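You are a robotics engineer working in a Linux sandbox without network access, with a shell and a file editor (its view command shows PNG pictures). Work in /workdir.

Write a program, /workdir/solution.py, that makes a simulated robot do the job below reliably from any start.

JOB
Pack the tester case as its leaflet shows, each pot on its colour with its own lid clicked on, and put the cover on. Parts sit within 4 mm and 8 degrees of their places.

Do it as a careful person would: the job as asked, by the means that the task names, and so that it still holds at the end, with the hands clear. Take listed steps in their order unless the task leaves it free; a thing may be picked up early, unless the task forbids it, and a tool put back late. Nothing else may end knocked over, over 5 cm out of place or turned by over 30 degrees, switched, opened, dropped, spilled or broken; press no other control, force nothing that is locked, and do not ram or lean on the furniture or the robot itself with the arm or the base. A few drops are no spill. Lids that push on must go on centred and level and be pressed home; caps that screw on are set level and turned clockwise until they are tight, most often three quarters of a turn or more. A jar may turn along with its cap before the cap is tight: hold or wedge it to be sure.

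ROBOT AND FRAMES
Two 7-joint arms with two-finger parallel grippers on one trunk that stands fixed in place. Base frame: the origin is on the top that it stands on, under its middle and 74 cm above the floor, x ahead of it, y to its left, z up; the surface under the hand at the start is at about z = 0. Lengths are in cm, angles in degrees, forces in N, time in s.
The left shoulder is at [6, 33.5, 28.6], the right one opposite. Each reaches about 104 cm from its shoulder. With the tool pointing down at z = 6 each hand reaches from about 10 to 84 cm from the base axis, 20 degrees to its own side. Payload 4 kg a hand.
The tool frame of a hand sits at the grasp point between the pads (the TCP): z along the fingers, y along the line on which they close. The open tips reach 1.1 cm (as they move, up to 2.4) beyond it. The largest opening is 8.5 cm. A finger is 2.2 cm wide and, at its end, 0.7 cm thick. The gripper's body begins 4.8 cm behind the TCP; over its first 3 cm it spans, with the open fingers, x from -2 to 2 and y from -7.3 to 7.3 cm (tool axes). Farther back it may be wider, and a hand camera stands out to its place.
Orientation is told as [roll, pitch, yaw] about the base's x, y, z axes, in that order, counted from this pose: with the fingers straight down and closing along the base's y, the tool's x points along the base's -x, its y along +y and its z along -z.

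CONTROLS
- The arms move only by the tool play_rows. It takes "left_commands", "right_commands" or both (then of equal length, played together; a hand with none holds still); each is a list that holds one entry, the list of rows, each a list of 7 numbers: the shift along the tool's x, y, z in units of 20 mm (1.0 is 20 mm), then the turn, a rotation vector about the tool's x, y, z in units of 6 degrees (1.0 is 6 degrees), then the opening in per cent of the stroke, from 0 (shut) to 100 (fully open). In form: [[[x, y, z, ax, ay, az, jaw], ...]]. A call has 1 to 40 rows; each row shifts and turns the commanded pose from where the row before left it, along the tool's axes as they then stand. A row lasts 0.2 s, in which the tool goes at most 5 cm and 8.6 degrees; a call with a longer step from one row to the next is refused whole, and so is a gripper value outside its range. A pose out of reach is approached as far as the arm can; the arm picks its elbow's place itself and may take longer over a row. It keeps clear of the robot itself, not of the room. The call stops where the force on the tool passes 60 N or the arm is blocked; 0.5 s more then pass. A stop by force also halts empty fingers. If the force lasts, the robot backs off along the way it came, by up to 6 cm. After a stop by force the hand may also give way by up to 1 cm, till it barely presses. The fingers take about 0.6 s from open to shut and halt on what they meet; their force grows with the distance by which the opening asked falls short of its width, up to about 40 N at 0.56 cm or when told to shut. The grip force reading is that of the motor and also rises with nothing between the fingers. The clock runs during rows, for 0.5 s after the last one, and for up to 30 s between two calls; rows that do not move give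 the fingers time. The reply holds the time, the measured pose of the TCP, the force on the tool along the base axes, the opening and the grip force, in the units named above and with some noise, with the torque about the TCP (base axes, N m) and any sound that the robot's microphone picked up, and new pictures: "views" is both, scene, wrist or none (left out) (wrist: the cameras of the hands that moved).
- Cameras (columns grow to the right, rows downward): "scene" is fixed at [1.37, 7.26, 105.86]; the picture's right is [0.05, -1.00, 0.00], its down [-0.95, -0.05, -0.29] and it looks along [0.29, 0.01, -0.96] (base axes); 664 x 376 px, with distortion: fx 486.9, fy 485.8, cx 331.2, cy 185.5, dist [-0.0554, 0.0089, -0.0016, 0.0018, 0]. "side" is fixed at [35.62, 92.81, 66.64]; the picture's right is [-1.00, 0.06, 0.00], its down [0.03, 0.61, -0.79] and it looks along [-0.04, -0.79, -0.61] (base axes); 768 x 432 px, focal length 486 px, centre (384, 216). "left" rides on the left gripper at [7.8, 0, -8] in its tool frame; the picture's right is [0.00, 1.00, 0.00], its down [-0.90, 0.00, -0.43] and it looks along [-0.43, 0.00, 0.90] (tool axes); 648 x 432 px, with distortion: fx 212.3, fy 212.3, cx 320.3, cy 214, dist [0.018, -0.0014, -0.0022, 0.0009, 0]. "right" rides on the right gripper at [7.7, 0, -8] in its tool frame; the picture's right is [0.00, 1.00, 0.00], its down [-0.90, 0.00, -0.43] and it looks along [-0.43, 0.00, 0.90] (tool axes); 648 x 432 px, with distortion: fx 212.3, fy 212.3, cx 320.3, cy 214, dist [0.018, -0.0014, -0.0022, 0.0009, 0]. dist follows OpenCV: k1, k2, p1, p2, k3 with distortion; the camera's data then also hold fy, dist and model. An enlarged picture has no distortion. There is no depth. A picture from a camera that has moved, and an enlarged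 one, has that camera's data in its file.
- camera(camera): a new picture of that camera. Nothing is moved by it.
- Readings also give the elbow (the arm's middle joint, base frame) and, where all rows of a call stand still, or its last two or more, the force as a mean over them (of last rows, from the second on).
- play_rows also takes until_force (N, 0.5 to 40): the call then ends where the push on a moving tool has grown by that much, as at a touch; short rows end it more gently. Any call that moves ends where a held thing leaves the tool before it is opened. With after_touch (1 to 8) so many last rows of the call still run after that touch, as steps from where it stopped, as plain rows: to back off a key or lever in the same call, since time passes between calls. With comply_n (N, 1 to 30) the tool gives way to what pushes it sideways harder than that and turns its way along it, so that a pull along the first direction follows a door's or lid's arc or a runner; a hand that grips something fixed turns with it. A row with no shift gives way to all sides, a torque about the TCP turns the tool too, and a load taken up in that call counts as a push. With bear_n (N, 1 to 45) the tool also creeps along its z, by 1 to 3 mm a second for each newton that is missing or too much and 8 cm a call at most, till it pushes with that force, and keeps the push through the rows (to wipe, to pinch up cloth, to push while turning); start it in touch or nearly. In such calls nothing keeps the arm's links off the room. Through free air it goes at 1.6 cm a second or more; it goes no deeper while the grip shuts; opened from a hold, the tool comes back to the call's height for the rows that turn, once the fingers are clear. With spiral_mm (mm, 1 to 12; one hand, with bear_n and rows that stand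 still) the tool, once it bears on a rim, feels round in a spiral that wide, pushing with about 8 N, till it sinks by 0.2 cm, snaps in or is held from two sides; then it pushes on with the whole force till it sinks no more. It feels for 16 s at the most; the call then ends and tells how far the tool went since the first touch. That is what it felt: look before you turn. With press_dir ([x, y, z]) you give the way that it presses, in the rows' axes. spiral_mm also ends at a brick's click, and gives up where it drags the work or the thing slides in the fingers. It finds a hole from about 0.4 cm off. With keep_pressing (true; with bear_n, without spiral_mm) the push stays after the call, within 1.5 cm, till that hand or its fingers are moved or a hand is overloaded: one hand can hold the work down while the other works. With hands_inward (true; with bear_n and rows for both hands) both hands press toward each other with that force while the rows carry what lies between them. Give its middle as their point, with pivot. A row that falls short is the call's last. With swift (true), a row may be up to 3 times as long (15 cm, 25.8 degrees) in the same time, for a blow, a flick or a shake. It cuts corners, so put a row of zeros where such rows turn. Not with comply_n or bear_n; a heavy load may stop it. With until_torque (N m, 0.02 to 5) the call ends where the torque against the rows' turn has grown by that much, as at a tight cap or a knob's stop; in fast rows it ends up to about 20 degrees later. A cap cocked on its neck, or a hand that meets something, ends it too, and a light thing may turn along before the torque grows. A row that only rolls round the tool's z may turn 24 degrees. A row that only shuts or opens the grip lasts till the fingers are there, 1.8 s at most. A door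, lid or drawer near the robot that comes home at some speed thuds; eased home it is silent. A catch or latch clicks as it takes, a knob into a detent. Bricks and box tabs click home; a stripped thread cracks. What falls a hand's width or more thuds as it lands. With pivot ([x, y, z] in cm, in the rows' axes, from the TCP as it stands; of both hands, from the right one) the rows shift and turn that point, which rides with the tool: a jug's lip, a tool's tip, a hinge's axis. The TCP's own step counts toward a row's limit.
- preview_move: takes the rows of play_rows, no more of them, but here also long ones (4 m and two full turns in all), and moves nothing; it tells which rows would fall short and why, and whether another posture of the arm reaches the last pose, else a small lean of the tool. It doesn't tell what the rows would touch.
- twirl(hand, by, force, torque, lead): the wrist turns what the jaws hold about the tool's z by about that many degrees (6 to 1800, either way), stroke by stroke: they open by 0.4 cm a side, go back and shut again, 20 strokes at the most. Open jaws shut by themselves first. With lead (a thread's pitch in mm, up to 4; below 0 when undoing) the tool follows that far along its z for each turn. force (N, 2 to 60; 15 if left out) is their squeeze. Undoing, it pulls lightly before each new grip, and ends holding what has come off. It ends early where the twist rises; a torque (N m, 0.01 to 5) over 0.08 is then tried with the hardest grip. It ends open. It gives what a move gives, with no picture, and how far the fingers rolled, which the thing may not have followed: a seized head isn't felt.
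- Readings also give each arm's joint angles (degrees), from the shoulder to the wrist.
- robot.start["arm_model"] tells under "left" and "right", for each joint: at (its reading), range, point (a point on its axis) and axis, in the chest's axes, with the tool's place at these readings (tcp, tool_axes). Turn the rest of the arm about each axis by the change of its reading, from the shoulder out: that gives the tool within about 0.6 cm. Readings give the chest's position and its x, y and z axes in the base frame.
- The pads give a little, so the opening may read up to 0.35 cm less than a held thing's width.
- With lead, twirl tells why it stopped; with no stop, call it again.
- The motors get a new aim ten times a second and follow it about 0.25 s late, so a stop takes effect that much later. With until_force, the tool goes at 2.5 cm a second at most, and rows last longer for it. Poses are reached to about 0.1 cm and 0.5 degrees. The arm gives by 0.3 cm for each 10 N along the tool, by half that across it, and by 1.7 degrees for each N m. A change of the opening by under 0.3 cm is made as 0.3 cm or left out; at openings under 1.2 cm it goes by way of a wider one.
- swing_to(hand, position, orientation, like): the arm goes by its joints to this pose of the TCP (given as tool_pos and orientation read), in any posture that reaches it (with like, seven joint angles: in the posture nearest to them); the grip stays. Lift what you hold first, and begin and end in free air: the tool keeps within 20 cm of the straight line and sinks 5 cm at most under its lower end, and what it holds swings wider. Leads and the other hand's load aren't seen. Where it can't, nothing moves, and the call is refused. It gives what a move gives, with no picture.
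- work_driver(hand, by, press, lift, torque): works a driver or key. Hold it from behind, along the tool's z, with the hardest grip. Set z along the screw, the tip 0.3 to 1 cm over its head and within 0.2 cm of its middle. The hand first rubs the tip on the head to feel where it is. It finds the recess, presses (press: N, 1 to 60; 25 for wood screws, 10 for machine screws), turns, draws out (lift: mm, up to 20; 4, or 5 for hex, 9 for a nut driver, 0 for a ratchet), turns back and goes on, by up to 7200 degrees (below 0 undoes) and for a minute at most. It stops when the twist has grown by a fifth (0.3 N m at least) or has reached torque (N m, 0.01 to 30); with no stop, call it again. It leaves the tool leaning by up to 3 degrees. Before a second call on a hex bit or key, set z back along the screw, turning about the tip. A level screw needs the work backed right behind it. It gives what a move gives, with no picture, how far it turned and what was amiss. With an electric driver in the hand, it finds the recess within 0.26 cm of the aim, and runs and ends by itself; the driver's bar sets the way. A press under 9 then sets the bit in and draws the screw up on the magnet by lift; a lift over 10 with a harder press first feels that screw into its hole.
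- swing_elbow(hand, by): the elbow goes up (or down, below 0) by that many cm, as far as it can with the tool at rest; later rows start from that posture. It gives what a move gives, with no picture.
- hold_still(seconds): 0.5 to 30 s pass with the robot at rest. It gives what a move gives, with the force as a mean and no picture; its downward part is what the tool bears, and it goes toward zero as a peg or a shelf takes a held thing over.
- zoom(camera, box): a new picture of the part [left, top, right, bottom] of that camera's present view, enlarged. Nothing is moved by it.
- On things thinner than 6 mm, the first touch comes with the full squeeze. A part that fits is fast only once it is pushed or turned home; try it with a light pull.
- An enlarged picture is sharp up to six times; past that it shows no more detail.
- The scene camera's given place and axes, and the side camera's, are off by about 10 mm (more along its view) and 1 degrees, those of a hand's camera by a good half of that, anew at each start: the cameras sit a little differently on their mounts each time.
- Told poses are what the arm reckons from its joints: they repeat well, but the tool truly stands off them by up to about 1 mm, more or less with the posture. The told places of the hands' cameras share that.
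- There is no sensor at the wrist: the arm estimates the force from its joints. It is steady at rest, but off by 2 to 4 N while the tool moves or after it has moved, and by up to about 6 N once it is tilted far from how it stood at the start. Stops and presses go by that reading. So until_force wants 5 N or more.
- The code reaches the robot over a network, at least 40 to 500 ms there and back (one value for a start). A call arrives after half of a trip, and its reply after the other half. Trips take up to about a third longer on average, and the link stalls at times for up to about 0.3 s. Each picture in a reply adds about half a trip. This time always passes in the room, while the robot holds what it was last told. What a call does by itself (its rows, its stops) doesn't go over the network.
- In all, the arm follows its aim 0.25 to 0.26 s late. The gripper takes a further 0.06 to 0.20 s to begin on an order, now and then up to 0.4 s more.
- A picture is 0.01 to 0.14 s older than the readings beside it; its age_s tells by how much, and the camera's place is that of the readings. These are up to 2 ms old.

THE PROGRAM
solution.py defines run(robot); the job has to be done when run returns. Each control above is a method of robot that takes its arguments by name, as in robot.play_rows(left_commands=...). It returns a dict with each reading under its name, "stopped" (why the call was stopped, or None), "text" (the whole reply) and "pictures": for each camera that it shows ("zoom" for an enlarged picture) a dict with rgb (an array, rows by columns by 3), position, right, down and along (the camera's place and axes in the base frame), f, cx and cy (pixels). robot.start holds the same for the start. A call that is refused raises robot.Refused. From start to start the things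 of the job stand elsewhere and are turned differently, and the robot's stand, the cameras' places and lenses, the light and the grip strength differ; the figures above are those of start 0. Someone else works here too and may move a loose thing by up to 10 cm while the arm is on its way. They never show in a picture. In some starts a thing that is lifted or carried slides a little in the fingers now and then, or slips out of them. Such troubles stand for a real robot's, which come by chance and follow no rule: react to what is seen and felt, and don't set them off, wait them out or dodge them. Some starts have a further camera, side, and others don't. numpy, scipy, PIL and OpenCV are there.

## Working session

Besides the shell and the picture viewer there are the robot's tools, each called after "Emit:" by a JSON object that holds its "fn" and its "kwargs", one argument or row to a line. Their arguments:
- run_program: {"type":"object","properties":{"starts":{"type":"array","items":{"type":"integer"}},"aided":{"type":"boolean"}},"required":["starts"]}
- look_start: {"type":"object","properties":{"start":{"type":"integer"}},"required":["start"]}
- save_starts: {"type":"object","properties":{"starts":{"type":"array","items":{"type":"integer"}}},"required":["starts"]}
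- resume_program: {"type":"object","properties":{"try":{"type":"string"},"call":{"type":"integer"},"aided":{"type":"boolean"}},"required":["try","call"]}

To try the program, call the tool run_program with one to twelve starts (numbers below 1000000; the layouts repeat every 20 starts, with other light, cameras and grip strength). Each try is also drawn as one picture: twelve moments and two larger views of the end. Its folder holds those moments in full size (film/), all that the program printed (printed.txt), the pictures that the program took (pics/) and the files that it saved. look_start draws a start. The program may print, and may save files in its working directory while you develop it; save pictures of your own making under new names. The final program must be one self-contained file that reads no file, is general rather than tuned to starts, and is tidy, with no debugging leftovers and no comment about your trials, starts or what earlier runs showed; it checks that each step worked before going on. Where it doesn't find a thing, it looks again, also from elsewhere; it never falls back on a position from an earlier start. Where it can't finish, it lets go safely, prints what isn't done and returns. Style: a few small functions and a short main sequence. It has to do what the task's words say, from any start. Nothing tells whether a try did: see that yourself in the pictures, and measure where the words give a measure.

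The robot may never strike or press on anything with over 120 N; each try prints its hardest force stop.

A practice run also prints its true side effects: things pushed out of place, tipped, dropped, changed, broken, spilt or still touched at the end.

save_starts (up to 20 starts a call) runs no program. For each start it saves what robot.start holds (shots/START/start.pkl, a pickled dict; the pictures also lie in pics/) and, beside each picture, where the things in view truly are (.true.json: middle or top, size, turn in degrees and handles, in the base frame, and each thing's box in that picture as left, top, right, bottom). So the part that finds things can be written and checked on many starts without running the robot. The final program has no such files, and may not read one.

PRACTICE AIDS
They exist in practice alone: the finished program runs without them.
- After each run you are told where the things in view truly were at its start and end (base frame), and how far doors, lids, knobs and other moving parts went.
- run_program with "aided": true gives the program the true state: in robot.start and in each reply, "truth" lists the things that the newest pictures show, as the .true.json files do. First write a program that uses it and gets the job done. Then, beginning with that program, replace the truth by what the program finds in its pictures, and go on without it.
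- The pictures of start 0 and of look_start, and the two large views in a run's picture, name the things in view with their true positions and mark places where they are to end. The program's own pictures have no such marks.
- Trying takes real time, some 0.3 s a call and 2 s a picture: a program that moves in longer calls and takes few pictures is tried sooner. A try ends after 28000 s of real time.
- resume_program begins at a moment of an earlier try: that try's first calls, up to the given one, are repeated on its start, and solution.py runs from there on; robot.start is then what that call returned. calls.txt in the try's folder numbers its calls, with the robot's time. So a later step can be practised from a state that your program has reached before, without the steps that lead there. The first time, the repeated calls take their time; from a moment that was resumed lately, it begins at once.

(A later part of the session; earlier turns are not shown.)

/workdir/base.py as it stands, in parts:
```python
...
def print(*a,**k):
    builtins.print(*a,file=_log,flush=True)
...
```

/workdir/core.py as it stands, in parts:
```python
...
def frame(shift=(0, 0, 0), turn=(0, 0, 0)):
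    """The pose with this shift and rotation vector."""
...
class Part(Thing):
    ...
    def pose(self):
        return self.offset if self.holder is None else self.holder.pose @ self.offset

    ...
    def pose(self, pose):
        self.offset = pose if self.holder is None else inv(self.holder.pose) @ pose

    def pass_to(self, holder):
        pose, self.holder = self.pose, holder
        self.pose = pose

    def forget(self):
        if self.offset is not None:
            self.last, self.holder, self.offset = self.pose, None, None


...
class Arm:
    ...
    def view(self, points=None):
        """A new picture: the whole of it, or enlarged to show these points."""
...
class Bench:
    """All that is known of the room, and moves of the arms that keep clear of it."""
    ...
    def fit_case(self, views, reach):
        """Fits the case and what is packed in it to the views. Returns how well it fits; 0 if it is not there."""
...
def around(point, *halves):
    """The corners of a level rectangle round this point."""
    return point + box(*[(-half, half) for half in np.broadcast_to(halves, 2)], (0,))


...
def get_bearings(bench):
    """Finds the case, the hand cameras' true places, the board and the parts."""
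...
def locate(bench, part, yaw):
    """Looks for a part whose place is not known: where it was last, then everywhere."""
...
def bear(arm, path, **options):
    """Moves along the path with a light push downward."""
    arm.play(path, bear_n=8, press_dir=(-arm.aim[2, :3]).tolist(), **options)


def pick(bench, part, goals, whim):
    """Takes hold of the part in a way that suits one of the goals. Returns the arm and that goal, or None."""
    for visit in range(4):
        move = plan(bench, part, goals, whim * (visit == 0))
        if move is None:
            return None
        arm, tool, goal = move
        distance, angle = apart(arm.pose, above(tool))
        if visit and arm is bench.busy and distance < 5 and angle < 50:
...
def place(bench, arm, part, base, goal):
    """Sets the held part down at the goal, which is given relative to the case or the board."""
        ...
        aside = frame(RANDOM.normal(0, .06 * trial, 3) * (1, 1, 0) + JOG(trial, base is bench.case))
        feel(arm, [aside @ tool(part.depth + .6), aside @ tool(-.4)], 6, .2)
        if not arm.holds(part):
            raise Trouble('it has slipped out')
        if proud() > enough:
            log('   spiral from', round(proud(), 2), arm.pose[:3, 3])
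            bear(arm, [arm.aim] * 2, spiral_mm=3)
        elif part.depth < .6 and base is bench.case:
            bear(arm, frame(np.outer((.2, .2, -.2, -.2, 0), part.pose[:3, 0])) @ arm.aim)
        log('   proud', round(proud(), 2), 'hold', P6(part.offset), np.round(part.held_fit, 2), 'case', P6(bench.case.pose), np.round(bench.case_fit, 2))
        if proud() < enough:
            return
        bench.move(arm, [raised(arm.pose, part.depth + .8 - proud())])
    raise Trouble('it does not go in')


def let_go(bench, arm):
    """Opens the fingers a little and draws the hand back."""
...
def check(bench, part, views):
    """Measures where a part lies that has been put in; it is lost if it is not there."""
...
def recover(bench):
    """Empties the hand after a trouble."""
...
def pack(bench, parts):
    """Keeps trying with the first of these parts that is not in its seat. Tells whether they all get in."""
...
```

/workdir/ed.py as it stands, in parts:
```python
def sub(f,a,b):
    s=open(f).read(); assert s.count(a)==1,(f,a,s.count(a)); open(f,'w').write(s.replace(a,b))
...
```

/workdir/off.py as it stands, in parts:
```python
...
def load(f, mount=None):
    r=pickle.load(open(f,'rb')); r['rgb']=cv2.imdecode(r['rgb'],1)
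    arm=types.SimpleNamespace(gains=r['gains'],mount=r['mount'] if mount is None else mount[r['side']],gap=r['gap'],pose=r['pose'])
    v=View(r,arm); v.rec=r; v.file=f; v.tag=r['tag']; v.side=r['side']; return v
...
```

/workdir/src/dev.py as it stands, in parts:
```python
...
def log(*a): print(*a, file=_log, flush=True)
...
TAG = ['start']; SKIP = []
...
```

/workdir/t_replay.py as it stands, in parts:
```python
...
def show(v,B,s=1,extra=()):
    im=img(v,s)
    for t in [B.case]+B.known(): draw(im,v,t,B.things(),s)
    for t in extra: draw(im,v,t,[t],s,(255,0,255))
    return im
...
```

```bash
cd /workdir && cat src/dev.py && cat build.sh && cat seg.sh && cat mkresume.py && ls runs | tail -30
```

```text
# ================================================================ development only
import pickle, time, traceback
np.set_printoptions(precision=2, suppress=True, linewidth=220)
_log = open('log.txt', 'w')
def log(*a): print(*a, file=_log, flush=True)
def P6(p): return None if p is None else np.r_[p[:3, 3], turn_of(p)]
class Spy:
    def __init__(s, robot):
        s.robot, s.start, s.Refused, s.n, s.truth, s.t = robot, robot.start, robot.Refused, 0, {}, 0
    def __getattr__(s, name):
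        def call(**k):
            try: r = getattr(s.robot, name)(**k)
            except s.Refused as e: log('   REFUSED', name, k, e); raise
            s.n += 1; s.t = r.get('time_s', s.t)
            s.last = r
            h = k.get('hand') or k.get('camera') or ('left' if 'left_commands' in k else 'right')
            rows = k.get(h + '_commands', [[]])[0]
            if name in ('play_rows', 'swing_to'):
                log(f'  [{s.n}] {s.t:.1f} {name[:5]} {h[0]} n={len(rows)}', {a: b for a, b in k.items() if a in ('until_force', 'bear_n')} or '',
                    r[h + '_tool_pos'], r[h + '_orientation'], 'F', r[h + '_wrist_force'], 'gap', r[h + '_finger_gap'],
                    r['stopped'] or '', r.get('heard') or '')
            elif name == 'preview_move': log(f'  [{s.n}] preview', r['text'][:200])
            return r
        return call
_init = View.__init__
_count = itertools.count()
TAG = ['start']; SKIP = []
SPY = [None]; BENCH = []
def _view(self, picture, arm):
    _init(self, picture, arm)
    self.number = next(_count)
    rec = dict(picture, rgb=cv2.imencode('.jpg', picture['rgb'], [1, 97, cv2.IMWRITE_JPEG_SAMPLING_FACTOR, cv2.IMWRITE_JPEG_SAMPLING_FACTOR_444])[1], side=arm.side, pose=arm.pose, gap=arm.gap, mount=arm.mount, gains=arm.gains, tag=TAG[0],
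               truth=getattr(SPY[0], 'last', {}).get('truth') if 'last' in SPY[0].__dict__ else None, call=SPY[0].n,
               belief=BENCH and dict(case=BENCH[0].case.pose, board=BENCH[0].board.pose, parts=[(p.pose, getattr(p.holder, 'side', getattr(p.holder, 'name', None)), p.last) for p in BENCH[0].parts]))
    pickle.dump(rec, open(f'view{self.number:03d}.pkl', 'wb'))
    log(f'  view {self.number} {TAG[0]} f={self.f:.0f}')
View.__init__ = _view
_binit = Bench.__init__
def _bench(self, robot):
    _binit(self, robot); BENCH.append(self)
Bench.__init__ = _bench
_look = look
def look(bench, views):
    before = [p.pose for p in bench.parts]; t = time.time(); _look(bench, views)
    for p, b in zip(bench.parts, before):
        if b is None and p.pose is not None: log('   found', p.name, round(p.sure, 2), p.pose[:3, 3], 'tilt', tilt(p.pose).round(), '' if p.last is None else 'moved %.2f' % apart(p.last, p.pose)[0], true_of(p))
        if b is not None and p.pose is None: log('   lost', p.name)
    log('   look %.1fs missing' % (time.time() - t), [p.name for p in bench.parts if p.pose is None])
def true_of(p):
    T = SPY[0].__dict__.get('last', {}).get('truth') or []
    T = T.get('things', T) if isinstance(T, dict) else T
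    n = {'cover': 'case cover', 'brush': 'mini brush', 'roller': 'mini roller'}.get(p.name, p.name.replace('pot', 'tester'))
    c = [t for t in T if t['name'] == n]
    if not c or p.pose is None: return ''
    t = min(c, key=lambda t: norm(t['centre'] - p.pose[:3, 3]))
    return f"TRUE-err {p.pose[:3, 3] - t['centre']} tilt {min(tilt(p.pose), 180 - tilt(p.pose)):.0f}/{t['tilt']}"
_sight = sight
def sight(bench, arm, part, views):
    o = part.offset
    try: _sight(bench, arm, part, views)
    finally:
        d, a = apart(o, part.offset)
        log('   sight', 'SLID' * bool(d > .35 or a > 6), part.offset[:3, 3] - o[:3, 3], turn_of(part.offset @ inv(o)).round(), np.round(getattr(part, 'held_fit', 0), 2), true_of(part))
_run = run
def run(robot):
    robot = SPY[0] = Spy(robot)
    try: _run(robot)
    except Exception: log(traceback.format_exc()); print(traceback.format_exc()[-400:])

def JOG(trial, on):
    a = RANDOM.random() * 7; j = np.array([np.cos(a), np.sin(a), 0]) * JOG_SIZE * (trial == 0) * on
    if j.any(): log('   jog', j)
    return j
JOG_SIZE = 0
Bench.case_fit = 0
#!/bin/bash
cd /workdir; cat src/[a-w]_*.py > core.py; cat core.py src/dev.py "$@" > solution.py; python -m py_compile solution.py
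#!/bin/bash
# seg.sh run "part name" [pattern] : compact log of the attempts for a part
awk -v p="PART $2 " '/^PART/{on=(index($0,p)==1)} on' runs/$1/log.txt | grep -E "${3:-^PART|DROPPED|TROUBLE|found|lost|check|proud|pressed|view}" | sed -E 's/ +/ /g; s/\[ /[/g; s/ hold .*//' | awk '/^ view/{printf "v%s ",$2; next} {print substr($0,1,140)}'
# mkresume.py run call : writes tmp/x_resume.py, which restores the belief of that run at that call
import sys,glob,pickle
d,call=sys.argv[1],int(sys.argv[2]); start=int(d.split('start')[1])
R=[pickle.load(open(f,'rb')) for f in sorted(glob.glob('runs/%s/view*.pkl'%d))]
nxt=[r for r in R if r['call']>=call][0]
cam={r['side']:(r['mount'],r['gains']) for r in R if r['tag']!='start' and r['call']<=nxt['call']}
S=pickle.load(open(f'shots/{start}/start.pkl','rb'))
pickle.dump(dict(belief=nxt['belief'],cam=cam,start=S,side=nxt['side']),open('tmp/resume.pkl','wb'))
open('tmp/x_resume.py','w').write('''
def _run(robot):
    R=pickle.load(open('/workdir/tmp/resume.pkl','rb')); now=robot.start; robot.start=R['start']
    bench=Bench(robot); b=R['belief']; bench.case.pose=b['case']; bench.board.pose=bench.room.pose=b['board']
    for a in bench.arms: a.read(now); a.mount,a.gains=R['cam'][a.side]; a.parked=a.angles; a.opening=a.gap
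    bench.busy=min(bench.arms,key=lambda a:a.pose[2,3])
    for p,(pose,h,last) in zip(bench.parts,b['parts']):
        p.pose=pose; p.last=last; p.sure=1.5; p.tries=int(pose is None)
        if h=='case': p.pass_to(bench.case)
    *contents,cover=bench.parts
    if pack(bench,contents[:UPTO]) and UPTO>17:
        inspect(bench); pack(bench,[*contents,cover])
    bench.use(None)
    print('left',[p.name for p in bench.parts if p.holder is not bench.case],[p.tries for p in bench.parts])
UPTO=%d
'''%int(sys.argv[3]))
017_start38
017_start39
017_start46
018_start28
018_start29
018_start30
018_start36
018_start58
018_start59
019_start33
019_start34
019_start37
019_start40
019_start41
019_start42
020_start43
020_start44
020_start45
020_start47
020_start48
020_start49
020_start50
020_start51
020_start52
020_start53
020_start54
020_start55
024_start49
025_start49
026_start49
```

```bash
cd /workdir && ./seg.sh 026_start49 "brush" | head -80; ls runs/026_start49 runs/026_start49/film; cat truth.py | head -50
```

```text
PART brush 0 [50.8 26.67 1.51 123.97 -130.51 -0. ]
v28  found brush 1.23 [50.79 26.98 1.51] tilt 180.0 moved 0.31 TRUE-err [0.09 0.18 0.01] tilt 0/0
v29 v30 v31 v32  proud -0.04
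v33  check brush 1.54 0.93 [-7.72 5.43 3.83 -127.3 127.07 -1.07] [-7.73 5.5 3.9 ] [0.8 17.95 1. ]
PART brush 0 [33.68 -2.9 1.51 139.15 114.18 0. ]
v34  found brush 1.35 [33.82 -3.07 1.51] tilt 0.0 moved 0.22 TRUE-err [0.12 -0.07 0.01] tilt 0/0
v35 v36 v37 v38  proud 0.23
v39  check brush 1.55 0.9 [-7.69 -5.58 4.18 -0.77 -0.93 -89.7 ] [-7.73 -5.5 3.9 ] [0.84 23.52 1. ]
v40 v41  check red lid 1.81 0.86 [6.78 8.15 5.77 1.42 -3.44 149.54] [6.8 8.2 5.7] [0.8 64.75 1. ]
 check orange lid 1.11 0.94 [6.8 2.76 5.87 0.91 -4.01 150.42] [6.8 2.8 5.7] [0.8 64.75 1. ]
 check yellow lid 1.94 0.98 [6.81 -2.56 5.93 -0.89 -1.1 61.76] [6.8 -2.6 5.7] [0.8 64.75 1. ]
 check green lid 1.82 0.86 [1.41 8.23 5.68 1.89 -0.67 -58.6 ] [1.4 8.2 5.7] [0.8 64.75 1. ]
 check blue lid 1.83 0.88 [1.42 2.83 5.75 -0.12 1.23 104.67] [1.4 2.8 5.7] [0.8 64.75 1. ]
 check purple lid 1.79 0.83 [1.4 -2.59 5.8 1.65 0.84 104.99] [1.4 -2.6 5.7] [0.8 64.75 1. ]
 check roller 1.5 0.98 [6.79 -8.23 4.45 -69.05 -165.54 -1.2 ] [6.8 -8.3 4.4] [0.8 64.75 1. ]
 check roller 1.44 0.96 [1.37 -8.27 4.43 -89.62 156.06 0.64] [1.4 -8.3 4.4] [0.8 64.75 1. ]
 check swatch book 1.81 0.97 [-3.59 -0.08 4.02 0.44 0.03 90.07] [-3.63 0. 4. ] [0.8 64.75 1. ]
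 check brush 1.44 0.75 [-7.89 5.43 3.83 -126.49 128.05 -0.41] [-7.73 5.5 3.9 ] [0.8 64.75 1. ]
 check brush 1.45 0.79 [-7.91 -5.82 3.66 -1.84 -1.95 -88.45] [-7.73 -5.5 3.9 ] [0.8 64.75 1. ]
PART brush 1 [24.06 9.48 3.68 -1.84 -1.96 -88.12]
v42  found brush 1.55 [24.4 9.53 4.05] tilt 2.0 moved 0.51 TRUE-err [0.2 -0.27 -0.05] tilt 2/4
v43 v44 v45 v46  proud 0.07
v47  check brush 1.58 0.93 [-7.71 -5.5 3.86 0.19 1.26 -89.71] [-7.73 -5.5 3.9 ] [0.77 22.89 1. ]
runs/026_start49:
calls.txt
film
film.png
log.txt
pics
printed.txt
solution.py
view000.pkl
view001.pkl
view002.pkl
view003.pkl
view004.pkl
view005.pkl
view006.pkl
view007.pkl
view008.pkl
view009.pkl
view010.pkl
view011.pkl
view012.pkl
view013.pkl
view014.pkl
view015.pkl
view016.pkl
view017.pkl
view018.pkl
view019.pkl
view020.pkl
view021.pkl
view022.pkl
view023.pkl
view024.pkl
view025.pkl
view026.pkl
view027.pkl
view028.pkl
view029.pkl
view030.pkl
view031.pkl
view032.pkl
view033.pkl
view034.pkl
view035.pkl
view036.pkl
view037.pkl
view038.pkl
view039.pkl
view040.pkl
view041.pkl
view042.pkl
view043.pkl
view044.pkl
view045.pkl
view046.pkl
view047.pkl
view048.pkl
view049.pkl
view050.pkl
view051.pkl
view052.pkl
view053.pkl

runs/026_start49/film:
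00_803s.png
01_846s.png
02_891s.png
03_891s.png
04_942s.png
05_992s.png
06_1047s.png
07_1103s.png
08_1165s.png
09_1165s.png
10_1227s.png
11_1251s.png
import json,glob
def truth(i):
    out=[]
    for f in sorted(glob.glob(f'shots/{i}/pics/*.true.json')):
        for t in json.load(open(f))['things']:
            if not any(o['name']==t['name'] and o['centre']==t['centre'] for o in out): out.append(t)
    return out
```

```bash
cd /workdir && awk '/^PART/{on=(index($0,"PART brush")==1)} on' runs/026_start49/log.txt | cut -c1-220 | head -90
```

```text
PART brush 0 [  50.8    26.67    1.51  123.97 -130.51   -0.  ]
  [80] 1065.5 swing l n=0  [50.76, 26.29, 13.53] [-0.1, -12.2, 87.2] F [-0.4, -0.4, -1.3] gap 3.46  
  [81] 1066.7 play_ l n=2  [50.84, 26.27, 12.84] [0.2, -11.6, 87.1] F [-0.2, 0.0, 0.1] gap 4.17  
  view 28 brush f=418
   found brush 1.23 [50.79 26.98  1.51] tilt 180.0 moved 0.31 TRUE-err [0.09 0.18 0.01] tilt 0/0
   look 1.6s missing []
  [83] 1070.6 play_ l n=2  [50.78, 26.57, 12.82] [0.2, -11.6, 87.1] F [-0.1, 0.0, -0.9] gap 2.55  
  [84] 1074.9 play_ l n=7 {'until_force': 8} [50.74, 27.2, 3.77] [0.3, -12.1, 86.7] F [-0.8, 0.3, 1.3] gap 2.55  
  [85] 1076.3 play_ l n=1  [50.83, 27.24, 3.77] [0.0, -12.1, 86.8] F [-1.8, -0.7, 1.2] gap 1.19  
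  [86] 1077.9 play_ l n=4  [50.79, 27.23, 14.21] [-0.1, -12.2, 86.8] F [-2.0, 0.4, -1.0] gap 1.19  
  [87] 1081.3 swing l n=0  [24.26, 21.06, 14.2] [0.1, -12.2, 90.2] F [-0.1, -0.5, -0.7] gap 1.19  
  [88] 1082.5 play_ l n=2  [24.18, 21.06, 10.59] [0.1, -12.2, 90.2] F [-0.8, 0.1, 0.6] gap 1.19  
  view 29 brush f=212
  view 30 brush f=462
   sight  [ 0.16 -0.07 -0.04] [1. 0. 0.] [ 0.91 59.5   0.72] TRUE-err [ 0.02  0.04 -0.07] tilt 1/0
  [91] 1086.4 play_ l n=4 {'until_force': 8} [24.08, 21.15, 7.56] [0.1, -12.2, 90.2] F [-0.2, 0.9, 1.2] gap 1.19  
  view 31 brush f=212
  view 32 brush f=456
   sight  [ 0.03 -0.02  0.02] [ 0. -1.  0.] [ 0.92 60.24  0.69] TRUE-err [ 0.04  0.01 -0.12] tilt 1/0
  [94] 1090.5 play_ l n=9 {'until_force': 6} [24.1, 21.12, 6.35] [0.6, -11.6, 90.6] F [-0.4, 0.8, -0.4] gap 1.19 stopped in row 9 (left hand): the force on the tool changed by as much as was asked; the commanded pose now
  [95] 1092.2 play_ l n=5 {'bear_n': 8} [24.1, 21.18, 6.24] [0.5, -11.3, 90.7] F [-1.3, 2.0, 10.6] gap 1.19  
   proud -0.04 hold [ 0.92 -0.06  2.14  0.64 11.79  0.19] [ 0.92 60.24  0.69] case [31.88 15.27  0.1   0.    0.    0.6 ] [ 0.84 12.54  1.  ]
  [96] 1093.9 play_ l n=1  [24.09, 21.19, 6.25] [0.5, -11.3, 90.7] F [-0.8, -0.4, 1.0] gap 1.68  
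  [97] 1095.4 play_ l n=4  [24.08, 20.49, 14.97] [0.5, -11.7, 90.7] F [-1.1, 0.0, 0.2] gap 1.68  
  view 33 brush f=332
   check brush 1.54 0.93 [  -7.72    5.43    3.83 -127.3   127.07   -1.07] [-7.73  5.5   3.9 ] [ 0.8  17.95  1.  ]
PART brush 0 [ 33.68  -2.9    1.51 139.15 114.18   0.  ]
  [99] 1099.6 swing l n=0  [33.63, -3.43, 13.4] [0.0, 0.1, 78.7] F [-2.5, -0.7, 2.1] gap 1.68  
  [100] 1100.8 play_ l n=2  [33.5, -3.32, 12.79] [0.1, 0.1, 78.8] F [1.0, -1.0, 0.3] gap 4.17  
  view 34 brush f=399
   found brush 1.35 [33.82 -3.07  1.51] tilt 0.0 moved 0.22 TRUE-err [ 0.12 -0.07  0.01] tilt 0/0
   look 0.8s missing []
  [102] 1103.3 play_ l n=2  [33.75, -3.5, 12.81] [0.0, 0.1, 78.8] F [-1.3, 0.4, 1.2] gap 2.55  
  [103] 1107.7 play_ l n=7 {'until_force': 8} [33.69, -3.47, 3.75] [0.1, 0.0, 78.8] F [-1.2, 0.5, 0.5] gap 2.55  
  [104] 1109.1 play_ l n=1  [33.68, -3.48, 3.77] [0.1, 0.1, 78.8] F [-1.2, 0.4, 0.5] gap 1.19  
  [105] 1110.7 play_ l n=4  [33.71, -3.47, 14.22] [0.0, 0.1, 78.8] F [-0.6, -0.5, 0.8] gap 1.19  
  [106] 1121.9 swing l n=0  [24.36, 10.15, 14.16] [0.0, -0.1, -89.7] F [-0.2, 0.2, 1.0] gap 1.19  
  [107] 1123.1 play_ l n=2  [24.2, 10.2, 10.66] [0.4, 0.5, -89.7] F [-0.8, -0.8, -0.1] gap 1.19  
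  view 35 brush f=212
  view 36 brush f=456
   sight  [-0.11  0.16 -0.15] [0. 1. 1.] [ 0.84 46.6   0.66] TRUE-err [ 0.12 -0.03  0.14] tilt 1/1
  [110] 1127.4 play_ l n=4 {'until_force': 8} [24.18, 10.38, 7.36] [0.0, -0.9, -88.4] F [-0.6, 0.4, 1.5] gap 1.19  
  view 37 brush f=212
  view 38 brush f=461
   sight  [ 0.01 -0.01  0.01] [ 0. -0. -0.] [ 0.82 46.87  0.64] TRUE-err [ 0.09 -0.09  0.15] tilt 0/1
  [113] 1131.6 play_ l n=9 {'until_force': 6} [24.21, 10.35, 6.37] [0.1, -0.8, -88.9] F [0.1, -0.7, 1.0] gap 1.19 stopped in row 8 (left hand): the force on the tool changed by as much as was asked; the commanded pose no
  [114] 1133.4 play_ l n=5 {'bear_n': 8} [24.27, 10.31, 6.33] [0.4, -1.1, -88.9] F [1.0, 1.1, 9.0] gap 1.19  
   proud 0.23 hold [  -0.54    0.1     2.12    0.46 -179.34   -0.25] [ 0.82 46.87  0.64] case [31.98 15.36  0.08  0.    0.    0.61] [ 0.83 24.6   1.  ]
  [115] 1135.0 play_ l n=1  [24.26, 10.3, 6.33] [0.4, -1.1, -89.0] F [0.1, -1.2, 0.8] gap 1.68  
  [116] 1136.6 play_ l n=4  [24.16, 10.35, 15.07] [0.4, -0.6, -89.0] F [-1.4, -0.7, 1.2] gap 1.68  
  view 39 brush f=380
   check brush 1.55 0.9 [ -7.69  -5.58   4.18  -0.77  -0.93 -89.7 ] [-7.73 -5.5   3.9 ] [ 0.84 23.52  1.  ]
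  [118] 1144.0 swing l n=0  [29.46, 15.21, 19.82] [-0.2, 0.1, 180.0] F [-0.6, -0.6, 0.5] gap 1.68  
  [119] 1145.2 play_ l n=2  [29.45, 15.2, 19.81] [0.2, -0.2, 180.0] F [0.5, 0.3, 1.8] gap 8.47  
  view 40 brush f=212
  view 41 brush f=414
   check red lid 1.81 0.86 [  6.78   8.15   5.77   1.42  -3.44 149.54] [6.8 8.2 5.7] [ 0.8  64.75  1.  ]
   check orange lid 1.11 0.94 [  6.8    2.76   5.87   0.91  -4.01 150.42] [6.8 2.8 5.7] [ 0.8  64.75  1.  ]
   check yellow lid 1.94 0.98 [ 6.81 -2.56  5.93 -0.89 -1.1  61.76] [ 6.8 -2.6  5.7] [ 0.8  64.75  1.  ]
   check green lid 1.82 0.86 [  1.41   8.23   5.68   1.89  -0.67 -58.6 ] [1.4 8.2 5.7] [ 0.8  64.75  1.  ]
   check blue lid 1.83 0.88 [  1.42   2.83   5.75  -0.12   1.23 104.67] [1.4 2.8 5.7] [ 0.8  64.75  1.  ]
   check purple lid 1.79 0.83 [  1.4   -2.59   5.8    1.65   0.84 104.99] [ 1.4 -2.6  5.7] [ 0.8  64.75  1.  ]
   check roller 1.5 0.98 [   6.79   -8.23    4.45  -69.05 -165.54   -1.2 ] [ 6.8 -8.3  4.4] [ 0.8  64.75  1.  ]
   check roller 1.44 0.96 [  1.37  -8.27   4.43 -89.62 156.06   0.64] [ 1.4 -8.3  4.4] [ 0.8  64.75  1.  ]
   check swatch book 1.81 0.97 [-3.59 -0.08  4.02  0.44  0.03 90.07] [-3.63  0.    4.  ] [ 0.8  64.75  1.  ]
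   check brush 1.44 0.75 [  -7.89    5.43    3.83 -126.49  128.05   -0.41] [-7.73  5.5   3.9 ] [ 0.8  64.75  1.  ]
   check brush 1.45 0.79 [ -7.91  -5.82   3.66  -1.84  -1.95 -88.45] [-7.73 -5.5   3.9 ] [ 0.8  64.75  1.  ]
PART brush 1 [ 24.06   9.48   3.68  -1.84  -1.96 -88.12]
  [122] 1156.3 swing l n=0  [24.08, 9.33, 15.08] [0.2, 9.4, -88.4] F [0.7, 0.1, 0.2] gap 8.47  
  [123] 1158.0 play_ l n=2  [24.09, 9.33, 15.08] [-0.3, 9.9, -88.0] F [-0.8, 1.4, 0.9] gap 4.2  
  view 42 brush f=469
   found brush 1.55 [24.4   9.53  4.05] tilt 2.0 moved 0.51 TRUE-err [ 0.2  -0.27 -0.05] tilt 2/4
   look 0.6s missing []
  [125] 1160.7 play_ l n=3  [24.14, 10.01, 15.33] [2.0, 0.5, -88.8] F [-1.0, -0.1, -0.5] gap 2.06  
  [126] 1165.0 play_ l n=7 {'until_force': 8} [24.28, 10.09, 6.35] [1.9, 0.6, -88.8] F [-0.1, -1.1, 1.6] gap 2.06  
  [127] 1166.2 play_ l n=1  [24.29, 10.04, 6.36] [2.0, 0.1, -88.8] F [-1.5, -0.5, 1.6] gap 1.19  
  [128] 1167.4 play_ l n=2  [24.31, 9.98, 10.84] [2.0, 0.1, -88.8] F [-0.2, -0.2, 0.8] gap 1.19  
  [129] 1169.6 swing l n=0  [24.21, 10.32, 10.73] [0.0, -0.2, -89.3] F [-0.8, -0.3, 1.6] gap 1.19  
  [130] 1170.8 play_ l n=2  [24.22, 10.32, 10.74] [-0.5, -0.3, -89.7] F [-0.8, -0.6, 1.6] gap 1.19  
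  view 43 brush f=212
  view 44 brush f=462
   sight SLID [ 0.27  0.07 -0.24] [ 0. -1.  0.] [ 0.94 47.64  0.61] TRUE-err [ 0.1  -0.04  0.16] tilt 1/3
  [133] 1176.4 play_ l n=4 {'until_force': 8} [24.17, 10.03, 7.34] [-0.2, 0.8, -89.3] F [-1.3, 0.3, 0.9] gap 1.19  
  view 45 brush f=212
  view 46 brush f=444
   sight  [ 0.02 -0.04 -0.01] [ 0. -0. -0.] [ 0.95 48.89  0.65] TRUE-err [ 0.12 -0.07  0.17] tilt 0/2
  [136] 1182.6 play_ l n=10 {'until_force': 6} [24.19, 9.99, 6.1] [-0.2, 1.6, -89.3] F [-0.4, -0.3, 1.6] gap 1.19 stopped in row 10 (left hand): the force on the tool changed by as much as was asked; the commanded pose n
  [137] 1184.4 play_ l n=5 {'bear_n': 8} [24.19, 10.04, 6.09] [-0.1, 1.3, -89.3] F [-0.9, 0.6, 8.2] gap 1.19  
   proud 0.07 hold [ -0.23   0.05   2.07  -0.61 178.93  -0.25] [ 0.95 48.89  0.65] case [31.92 15.41  0.05  0.    0.    0.42] [ 0.75 22.69  1.  ]
  [138] 1186.1 play_ l n=1  [24.17, 10.1, 6.12] [-0.1, 1.2, -89.2] F [-0.8, -0.1, 0.6] gap 1.68  
```

```bash
cd /workdir && cat > tmp/show.py <<'E'
import sys,pickle,cv2,numpy as np
ims=[]
for a in sys.argv[2:]:
    r=pickle.load(open(f'runs/{sys.argv[1]}/view{int(a):03d}.pkl','rb'))
    im=cv2.imdecode(r['rgb'],1)[...,::-1].copy()
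    cv2.putText(im,a,(5,20),0,.7,(255,255,255),2)
    ims.append(cv2.resize(im,(720,480)))
while len(ims)%2: ims.append(ims[0]*0)
cv2.imwrite('tmp/show.png',np.vstack([np.hstack(ims[i:i+2]) for i in range(0,len(ims),2)]))
E
python tmp/show.py 026_start49 33 39 41 47
```

```text
(no output)
```

View /workdir/tmp/show.png

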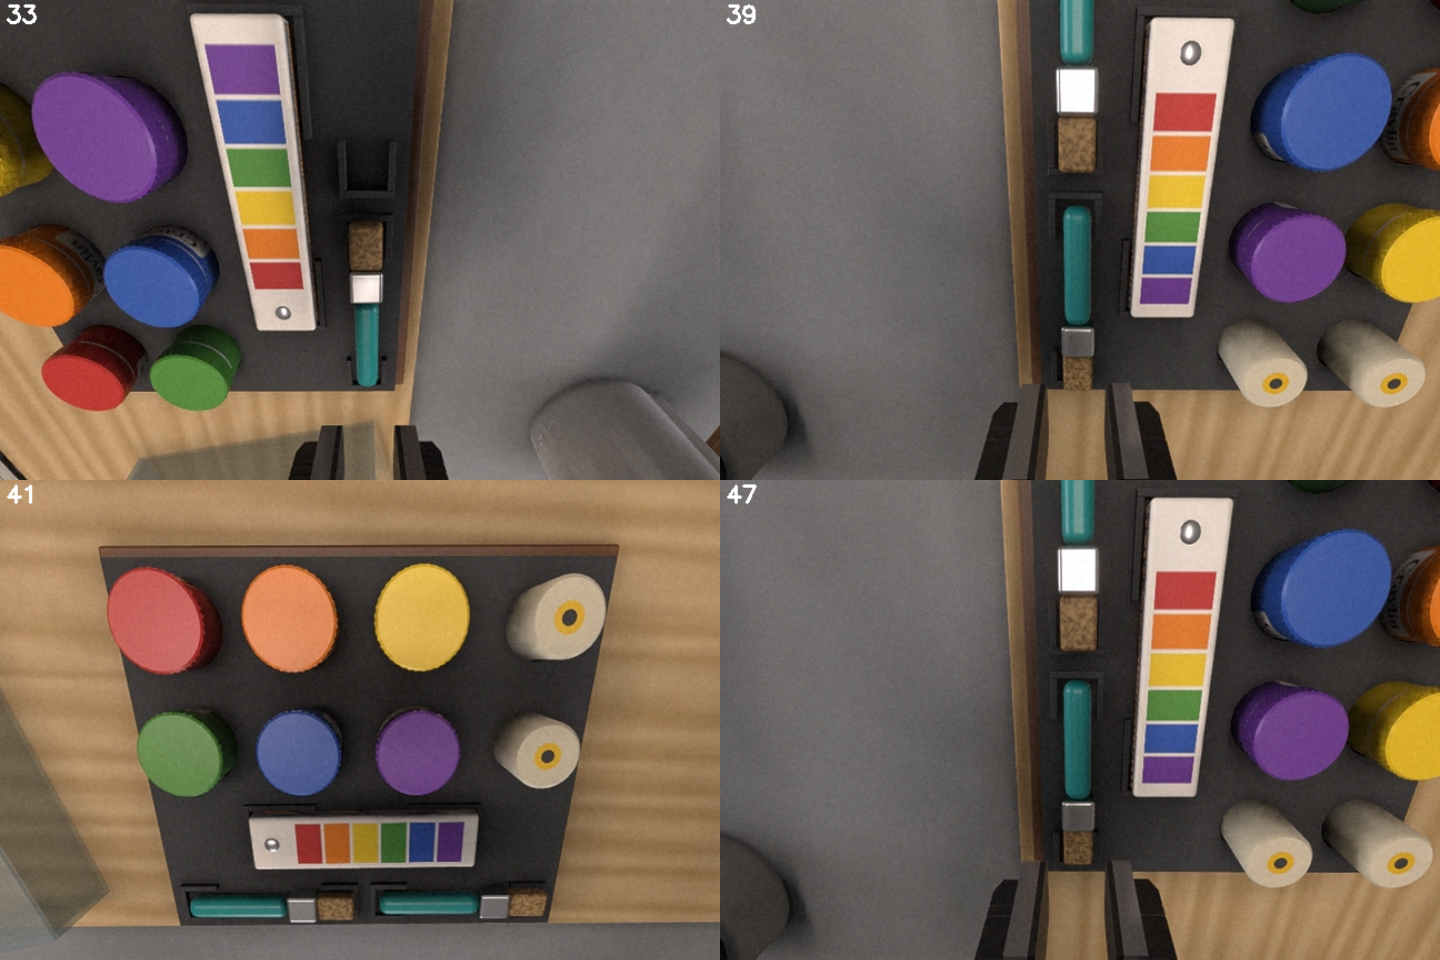

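```bash
cd /workdir && cat runs/026_start49/printed.txt | tail -5; cat > tmp/brushstat.py <<'E'
import glob,pickle,numpy as np
np.set_printoptions(precision=2,suppress=True,linewidth=200)
W={'red':(6.8,8.2),'orange':(6.8,2.8),'yellow':(6.8,-2.6),'green':(1.4,8.2),'blue':(1.4,2.8),'purple':(1.4,-2.6)}
for d in sorted(glob.glob('runs/01[4-9]*')+glob.glob('runs/02[4-9]*')):
    F=sorted(glob.glob(d+'/view*.pkl'))
    done=False
    for f in F[::-1][:14]:
        r=pickle.load(open(f,'rb')); T=r.get('truth')
        if not T: continue
        T=T.get('things',T) if isinstance(T,dict) else T
        P=[(W[t['name'].split()[0]],t['centre']) for t in T if t['name'].endswith('tester') and abs(t['centre'][2]-3.9)<.1]
        B=[t for t in T if t['name'] in('mini brush','swatch book') and t['centre'][2]>3.5]
        if len(P)<4 or len(B)<3: continue
        a=np.array([complex(*p[0]) for p in P]); b=np.array([complex(*p[1][:2]) for p in P])
        R=((b-b.mean())*np.conj(a-a.mean())).sum(); R/=abs(R); o=b.mean()-R*a.mean()
        s=''
        for t in sorted(B,key=lambda t:(t['name'],-t['centre'][1])):
            z=(complex(*t['centre'][:2])-o)/R
            s+=f" | {t['name'][:6]} {z.real:.2f} {z.imag:.2f} z{t['centre'][2]} t{t['tilt']}"
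        print(d[5:],s); done=True; break
E
python tmp/brushstat.py
```

```text
swatch book: the left hand did not get through: stopped in row 3 (left hand): the held thing left the tool; the commanded pose is now the measured one
left [] [0, 0, 0, 0, 0, 0, 0, 0, 0, 0, 0, 0, 0, 0, 6, 1, 2, 1]
016_start24  | mini b -7.76 5.52 z3.9 t0 | mini b -7.68 -5.40 z3.9 t0 | swatch -3.62 0.16 z4.3 t2
016_start31  | mini b -7.85 5.55 z3.9 t0 | mini b -7.88 -5.65 z3.9 t0 | swatch -3.61 -0.12 z4.0 t0
016_start32  | mini b -7.80 5.47 z3.9 t0 | mini b -7.52 -5.63 z4.1 t13 | swatch -3.51 0.01 z4.0 t0
017_start23  | mini b -7.71 5.39 z3.9 t0 | mini b -7.77 -5.51 z3.9 t0 | swatch -3.59 0.01 z4.0 t0
017_start27  | mini b -7.69 5.54 z3.9 t0 | mini b -7.73 -5.46 z3.9 t0 | swatch -3.61 0.03 z4.0 t0
017_start35  | mini b -7.74 5.55 z3.9 t0 | mini b -7.65 -5.45 z3.9 t0 | swatch -3.70 0.06 z4.0 t0
017_start46  | mini b -7.68 5.50 z3.9 t0 | mini b -7.68 -5.50 z3.9 t0 | swatch -3.58 0.00 z4.0 t0
018_start28  | mini b -7.69 5.45 z3.9 t0 | mini b -7.88 -5.45 z3.9 t0 | swatch -3.64 -0.01 z4.0 t0
018_start29  | mini b -7.76 5.48 z3.9 t0 | mini b -7.85 -5.42 z3.9 t0 | swatch -3.71 0.02 z4.0 t0
018_start30  | mini b -7.67 5.44 z3.9 t0 | mini b -7.61 -5.56 z3.9 t0 | swatch -3.69 0.03 z4.0 t0
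018_start58  | mini b -7.68 5.50 z3.9 t0 | mini b -7.68 -5.40 z3.9 t0 | swatch -3.58 0.10 z4.0 t0
018_start59  | mini b -7.60 5.20 z4.1 t2 | mini b -7.60 -5.70 z3.9 t0 | swatch -3.60 -0.10 z4.0 t0
019_start33  | mini b -7.73 5.46 z3.9 t0 | mini b -7.67 -5.54 z3.9 t0 | swatch -3.60 -0.02 z4.0 t0
019_start34  | mini b -7.66 5.46 z3.9 t180 | mini b -7.72 -5.44 z3.9 t180 | swatch -3.74 -0.06 z4.0 t0
019_start37  | mini b -7.68 5.39 z4.1 t2 | mini b -7.84 -5.41 z3.9 t0 | swatch -3.76 0.08 z4.0 t0
019_start40  | mini b -7.78 5.59 z3.9 t180 | mini b 1.45 -1.91 z3.9 t0 | swatch -3.76 0.11 z4.0 t0
019_start41  | mini b -7.76 5.29 z3.9 t0 | mini b -7.82 -5.61 z3.9 t0 | swatch -3.64 -0.09 z4.0 t0
026_start49  | mini b -7.71 5.24 z4.1 t2 | mini b -7.64 -5.46 z3.9 t0 | swatch -3.63 -0.07 z4.0 t0
```

```bash
cd /workdir && cp -r src tmp/src_v7 && cat ed.py && python - <<'E'
from ed import *
sub(G,"""            bear(arm, frame(np.outer((.2, .2, -.2, -.2, 0), part.pose[:3, 0])) @ arm.aim)
""","""            jiggle(arm)
""")
sub(G,'''def pick(bench''','''def jiggle(arm):
    """Circles a little under a light push, so that an end that lies on a rail drops into its slot."""
    turns = np.linspace(0, 1, 28)
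    circle = (2 * np.sin(np.pi * turns)).clip(max=1) * .4 * np.exp(4j * np.pi * turns)
    bear(arm, frame(np.column_stack([circle.real, circle.imag, 0 * turns])) @ arm.aim)


def pick(bench''')
E
cat > tmp/x_wiggle.py <<'E'

OFF=[np.zeros(3)]; MODE=['D']
def JOG(trial,on): return OFF[0]*(trial==0)*on
_jig=jiggle
def jiggle(arm):
    if MODE[0]=='D': _jig(arm)
    elif MODE[0]=='C':
        bear(arm,[arm.aim]*2,spiral_mm=4); log('   text',arm.reply['text'][:300].replace('\n',' / '))
def _run(robot):
    bench=Bench(robot); get_bearings(bench)
    sw,b1,b2=bench.parts[14:17]
    pack(bench,[bench.parts[0],bench.parts[4],sw])
    for k,(off,mode) in enumerate(itertools.product([(0,-.3,0),(.25,0,0),(0,.3,0),(-.2,-.2,0),(0,0,0)],'DC')):
      for part in (b1,sw)[:1+(k%4<2)]:
        OFF[0]=np.array(off); MODE[0]=mode
        try:
            TAG[0]=part.name; log('PART',part.name,k)
            part.pass_to(None); locate(bench,part,180)
            arm,goal=pick(bench,part,bench.case.pose@part.seat@part.symmetries,0)
            c0=bench.case.pose[:3,3].copy()
            place(bench,arm,part,bench.case,inv(bench.case.pose)@goal); let_go(bench,arm)
            v=[arm.view(around(part.pose[:3,3],12))]; bench.fit_case(v,.6); check(bench,part,v)
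            T=robot.last['truth']; T=T.get('things',T) if isinstance(T,dict) else T
            t=min([t for t in T if t['name'] in('mini brush','swatch book')],key=lambda t:norm(t['centre']-(bench.case.pose@part.seat)[:3,3]))
            print(mode,off,part.name[:5],t['centre'][2],t['tilt'],'case moved',(bench.case.pose[:3,3]-c0)[:2].round(1))
            if part is sw and part.pose is not None: part.pass_to(bench.case)
        except Trouble as e:
            print('T',e); recover(bench); part.forget()
E
./build.sh tmp/x_wiggle.py
```

```text
def sub(f,a,b):
    s=open(f).read(); assert s.count(a)==1,(f,a,s.count(a)); open(f,'w').write(s.replace(a,b))
def cut(f,a,b,new):
    s=open(f).read(); i=s.index(a); j=s.index(b,i); open(f,'w').write(s[:i]+new+s[j:])
A,M,V,D,E,F,G=['src/%s.py'%n for n in 'a_geometry b_models c_vision d_arm e_bench f_finding g_handling'.split()]
```

Emit:
{"fn": "run_program", "kwargs": {
  "starts": [0,37],
  "aided": true
}}

```text
start 0: the program ran to its end; ended at 1034 s after 410 calls; force stops 0; side effects: none; picture: runs/027_start0/film.png
truly, at the start (base frame, cm): red tester middle [32.7, -11.7, 2.9], turned -72.0 degrees; orange tester middle [10.4, 15.1, 2.0], turned -40.0 degrees; yellow tester middle [13.6, -23.1, 2.0], turned -15.0 degrees; green tester middle [9.1, 2.3, 2.0], turned 30.0 degrees; blue tester middle [35.6, -1.6, 2.9], turned 72.0 degrees; purple tester middle [14.5, -13.7, 2.0], turned -28.0 degrees; mini roller middle [51.5, 10.0, 3.4], turned 137.0 degrees; mini brush middle [45.7, 26.8, 1.5], turned -88.0 degrees; mini roller middle [45.0, 1.9, 3.4], turned -4.0 degrees; mini brush middle [50.7, 26.8, 1.5], turned -93.0 degrees; swatch book middle [45.0, 46.1, 1.6], turned -36.0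 degrees; case cover middle [27.5, 45.0, 5.0], turned 92.0 degrees; red lid middle [33.3, -22.0, 1.5], turned -25.0 degrees; orange lid middle [42.5, -25.4, 1.5], turned -161.0 degrees; yellow lid middle [43.1, -4.3, 1.5], turned -92.0 degrees; green lid middle [44.5, -10.6, 1.5], turned 51.0 degrees
truly, at the end (base frame, cm): red tester middle [37.5, 21.7, 3.9], turned 158.0 degrees; orange tester middle [10.4, 15.1, 2.0], turned -40.0 degrees; yellow tester middle [13.6, -23.1, 2.0], turned -15.0 degrees; green tester middle [9.1, 2.3, 2.0], turned 30.0 degrees; blue tester middle [31.7, 16.6, 3.9], turned 50.0 degrees; purple tester middle [14.5, -13.7, 2.0], turned -28.0 degrees; mini roller middle [51.5, 10.0, 3.4], turned 137.0 degrees; mini brush middle [45.7, 26.8, 1.5], turned -88.0 degrees; mini roller middle [45.0, 1.9, 3.4], turned -4.0 degrees; mini brush middle [23.0, 19.8, 3.9], turned -94.0 degrees; swatch book middle [26.7, 14.2, 4.0], turned -93.0 degrees; case cover middle [27.5, 45.0, 5.0], turned 92.0 degrees; red lid middle [33.3, -22.0, 1.5], turned -25.0 degrees; orange lid middle [42.5, -25.4, 1.5], turned -161.0 degrees; yellow lid middle [43.1, -4.3, 1.5], turned -92.0 degrees; green lid middle [44.5, -10.6, 1.5], turned 51.0 degrees
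D (0, -0.3, 0) brush 4.1 2 case moved [-0.2 -0.2]
D (0, -0.3, 0) swatc 4.0 0 case moved [ 0.1 -0.3]
C (0, -0.3, 0) brush 3.9 0 case moved [-0.4 -0.5]
C (0, -0.3, 0) swatc 4.0 0 case moved [-0.2  0.1]
D (0.25, 0, 0) brush 3.9 0 case moved [-0.1 -0.2]
C (0.25, 0, 0) brush 3.9 0 case moved [ 0.  -0.1]
D (0, 0.3, 0) brush 3.9 0 case moved [-0.1  0. ]
D (0, 0.3, 0) swatc 4.0 0 case moved [ 0.1 -0.2]
C (0, 0.3, 0) brush 3.9 0 case moved [-0.1  0.1]
C (0, 0.3, 0) swatc 4.0 0 case moved [-0.2  0. ]
D (-0.2, -0.2, 0) brush 3.9 0 case moved [-0.3 -0.1]
C (-0.2, -0.2, 0) brush 3.9 0 case moved [0.  0.3]
D (0, 0, 0) brush 3.9 0 case moved [-0. -0.]
D (0, 0, 0) swatc 4.0 0 case moved [-0.1 -0. ]
C (0, 0, 0) brush 3.9 0 case moved [-0.1 -0.2]
C (0, 0, 0) swatc 4.0 0 case moved [-0.1 -0. ]

start 37: the program ran to its end; ended at 809 s after 415 calls; force stops 0; side effects: none; picture: runs/027_start37/film.png
truly, at the start (base frame, cm): red tester middle [32.4, -28.9, 2.4], turned 8.0 degrees; orange tester middle [18.7, -2.1, 2.4], turned -118.0 degrees; yellow tester middle [8.0, -21.6, 2.0], turned 69.0 degrees; green tester middle [13.1, -10.5, 2.0], turned -120.0 degrees; blue tester middle [32.7, -4.9, 2.9], turned 24.0 degrees; purple tester middle [21.9, -13.8, 2.9], turned -38.0 degrees; mini roller middle [48.6, 16.2, 3.4], turned 22.0 degrees; mini brush middle [45.7, 26.8, 1.5], turned -88.0 degrees; mini roller middle [49.6, 9.6, 3.4], turned -123.0 degrees; mini brush middle [50.7, 26.8, 1.5], turned -93.0 degrees; swatch book middle [48.2, 45.3, 1.6], turned -93.0 degrees; case cover middle [27.2, 47.3, 5.0], turned 145.0 degrees; red lid middle [39.7, -19.4, 1.5], turned 165.0 degrees; orange lid middle [46.2, -25.6, 1.5], turned -45.0 degrees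; yellow lid middle [48.4, -5.8, 1.5], turned -178.0 degrees; green lid middle [41.5, -9.6, 1.5], turned 142.0 degrees
truly, at the end (base frame, cm): red tester middle [38.8, 22.7, 3.9], turned 163.0 degrees; orange tester middle [18.7, -2.1, 2.4], turned -118.0 degrees; yellow tester middle [8.0, -21.6, 2.0], turned 69.0 degrees; green tester middle [13.1, -10.5, 2.0], turned -120.0 degrees; blue tester middle [33.3, 17.3, 3.9], turned -21.0 degrees; purple tester middle [21.9, -13.8, 2.9], turned -38.0 degrees; mini roller middle [48.6, 16.2, 3.4], turned 22.0 degrees; mini brush middle [45.7, 26.8, 1.5], turned -88.0 degrees; mini roller middle [49.6, 9.6, 3.4], turned -123.0 degrees; mini brush middle [24.4, 20.0, 3.9], turned -91.0 degrees; swatch book middle [28.4, 14.5, 4.0], turned -89.0 degrees; case cover middle [27.2, 47.3, 5.0], turned 145.0 degrees; red lid middle [39.7, -19.4, 1.5], turned 165.0 degrees; orange lid middle [46.2, -25.6, 1.5], turned -45.0 degrees; yellow lid middle [48.4, -5.8, 1.5], turned -178.0 degrees; green lid middle [41.5, -9.6, 1.5], turned 142.0 degrees
D (0, -0.3, 0) brush 4.1 2 case moved [ 0.1 -0.1]
D (0, -0.3, 0) swatc 4.0 0 case moved [-0.1 -0. ]
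C (0, -0.3, 0) brush 3.9 0 case moved [0.2 0.1]
C (0, -0.3, 0) swatc 4.0 0 case moved [-0.  -0.2]
D (0.25, 0, 0) brush 3.9 0 case moved [ 0.2 -0.1]
C (0.25, 0, 0) brush 3.9 0 case moved [-0.1 -0.1]
D (0, 0.3, 0) brush 3.9 0 case moved [-0.   0.1]
D (0, 0.3, 0) swatc 4.0 0 case moved [-0.1 -0.2]
C (0, 0.3, 0) brush 3.9 0 case moved [0.2 0.2]
C (0, 0.3, 0) swatc 4.0 0 case moved [ 0.2 -0.4]
D (-0.2, -0.2, 0) brush 4.1 2 case moved [-0.1 -0.1]
C (-0.2, -0.2, 0) brush 3.9 0 case moved [-0.1  0. ]
D (0, 0, 0) brush 4.1 2 case moved [-0.  -0.1]
D (0, 0, 0) swatc 4.0 0 case moved [-0.1  0. ]
C (0, 0, 0) brush 3.9 0 case moved [ 0.3 -0.1]
C (0, 0, 0) swatc 4.0 0 case moved [-0.1 -0.1]
```

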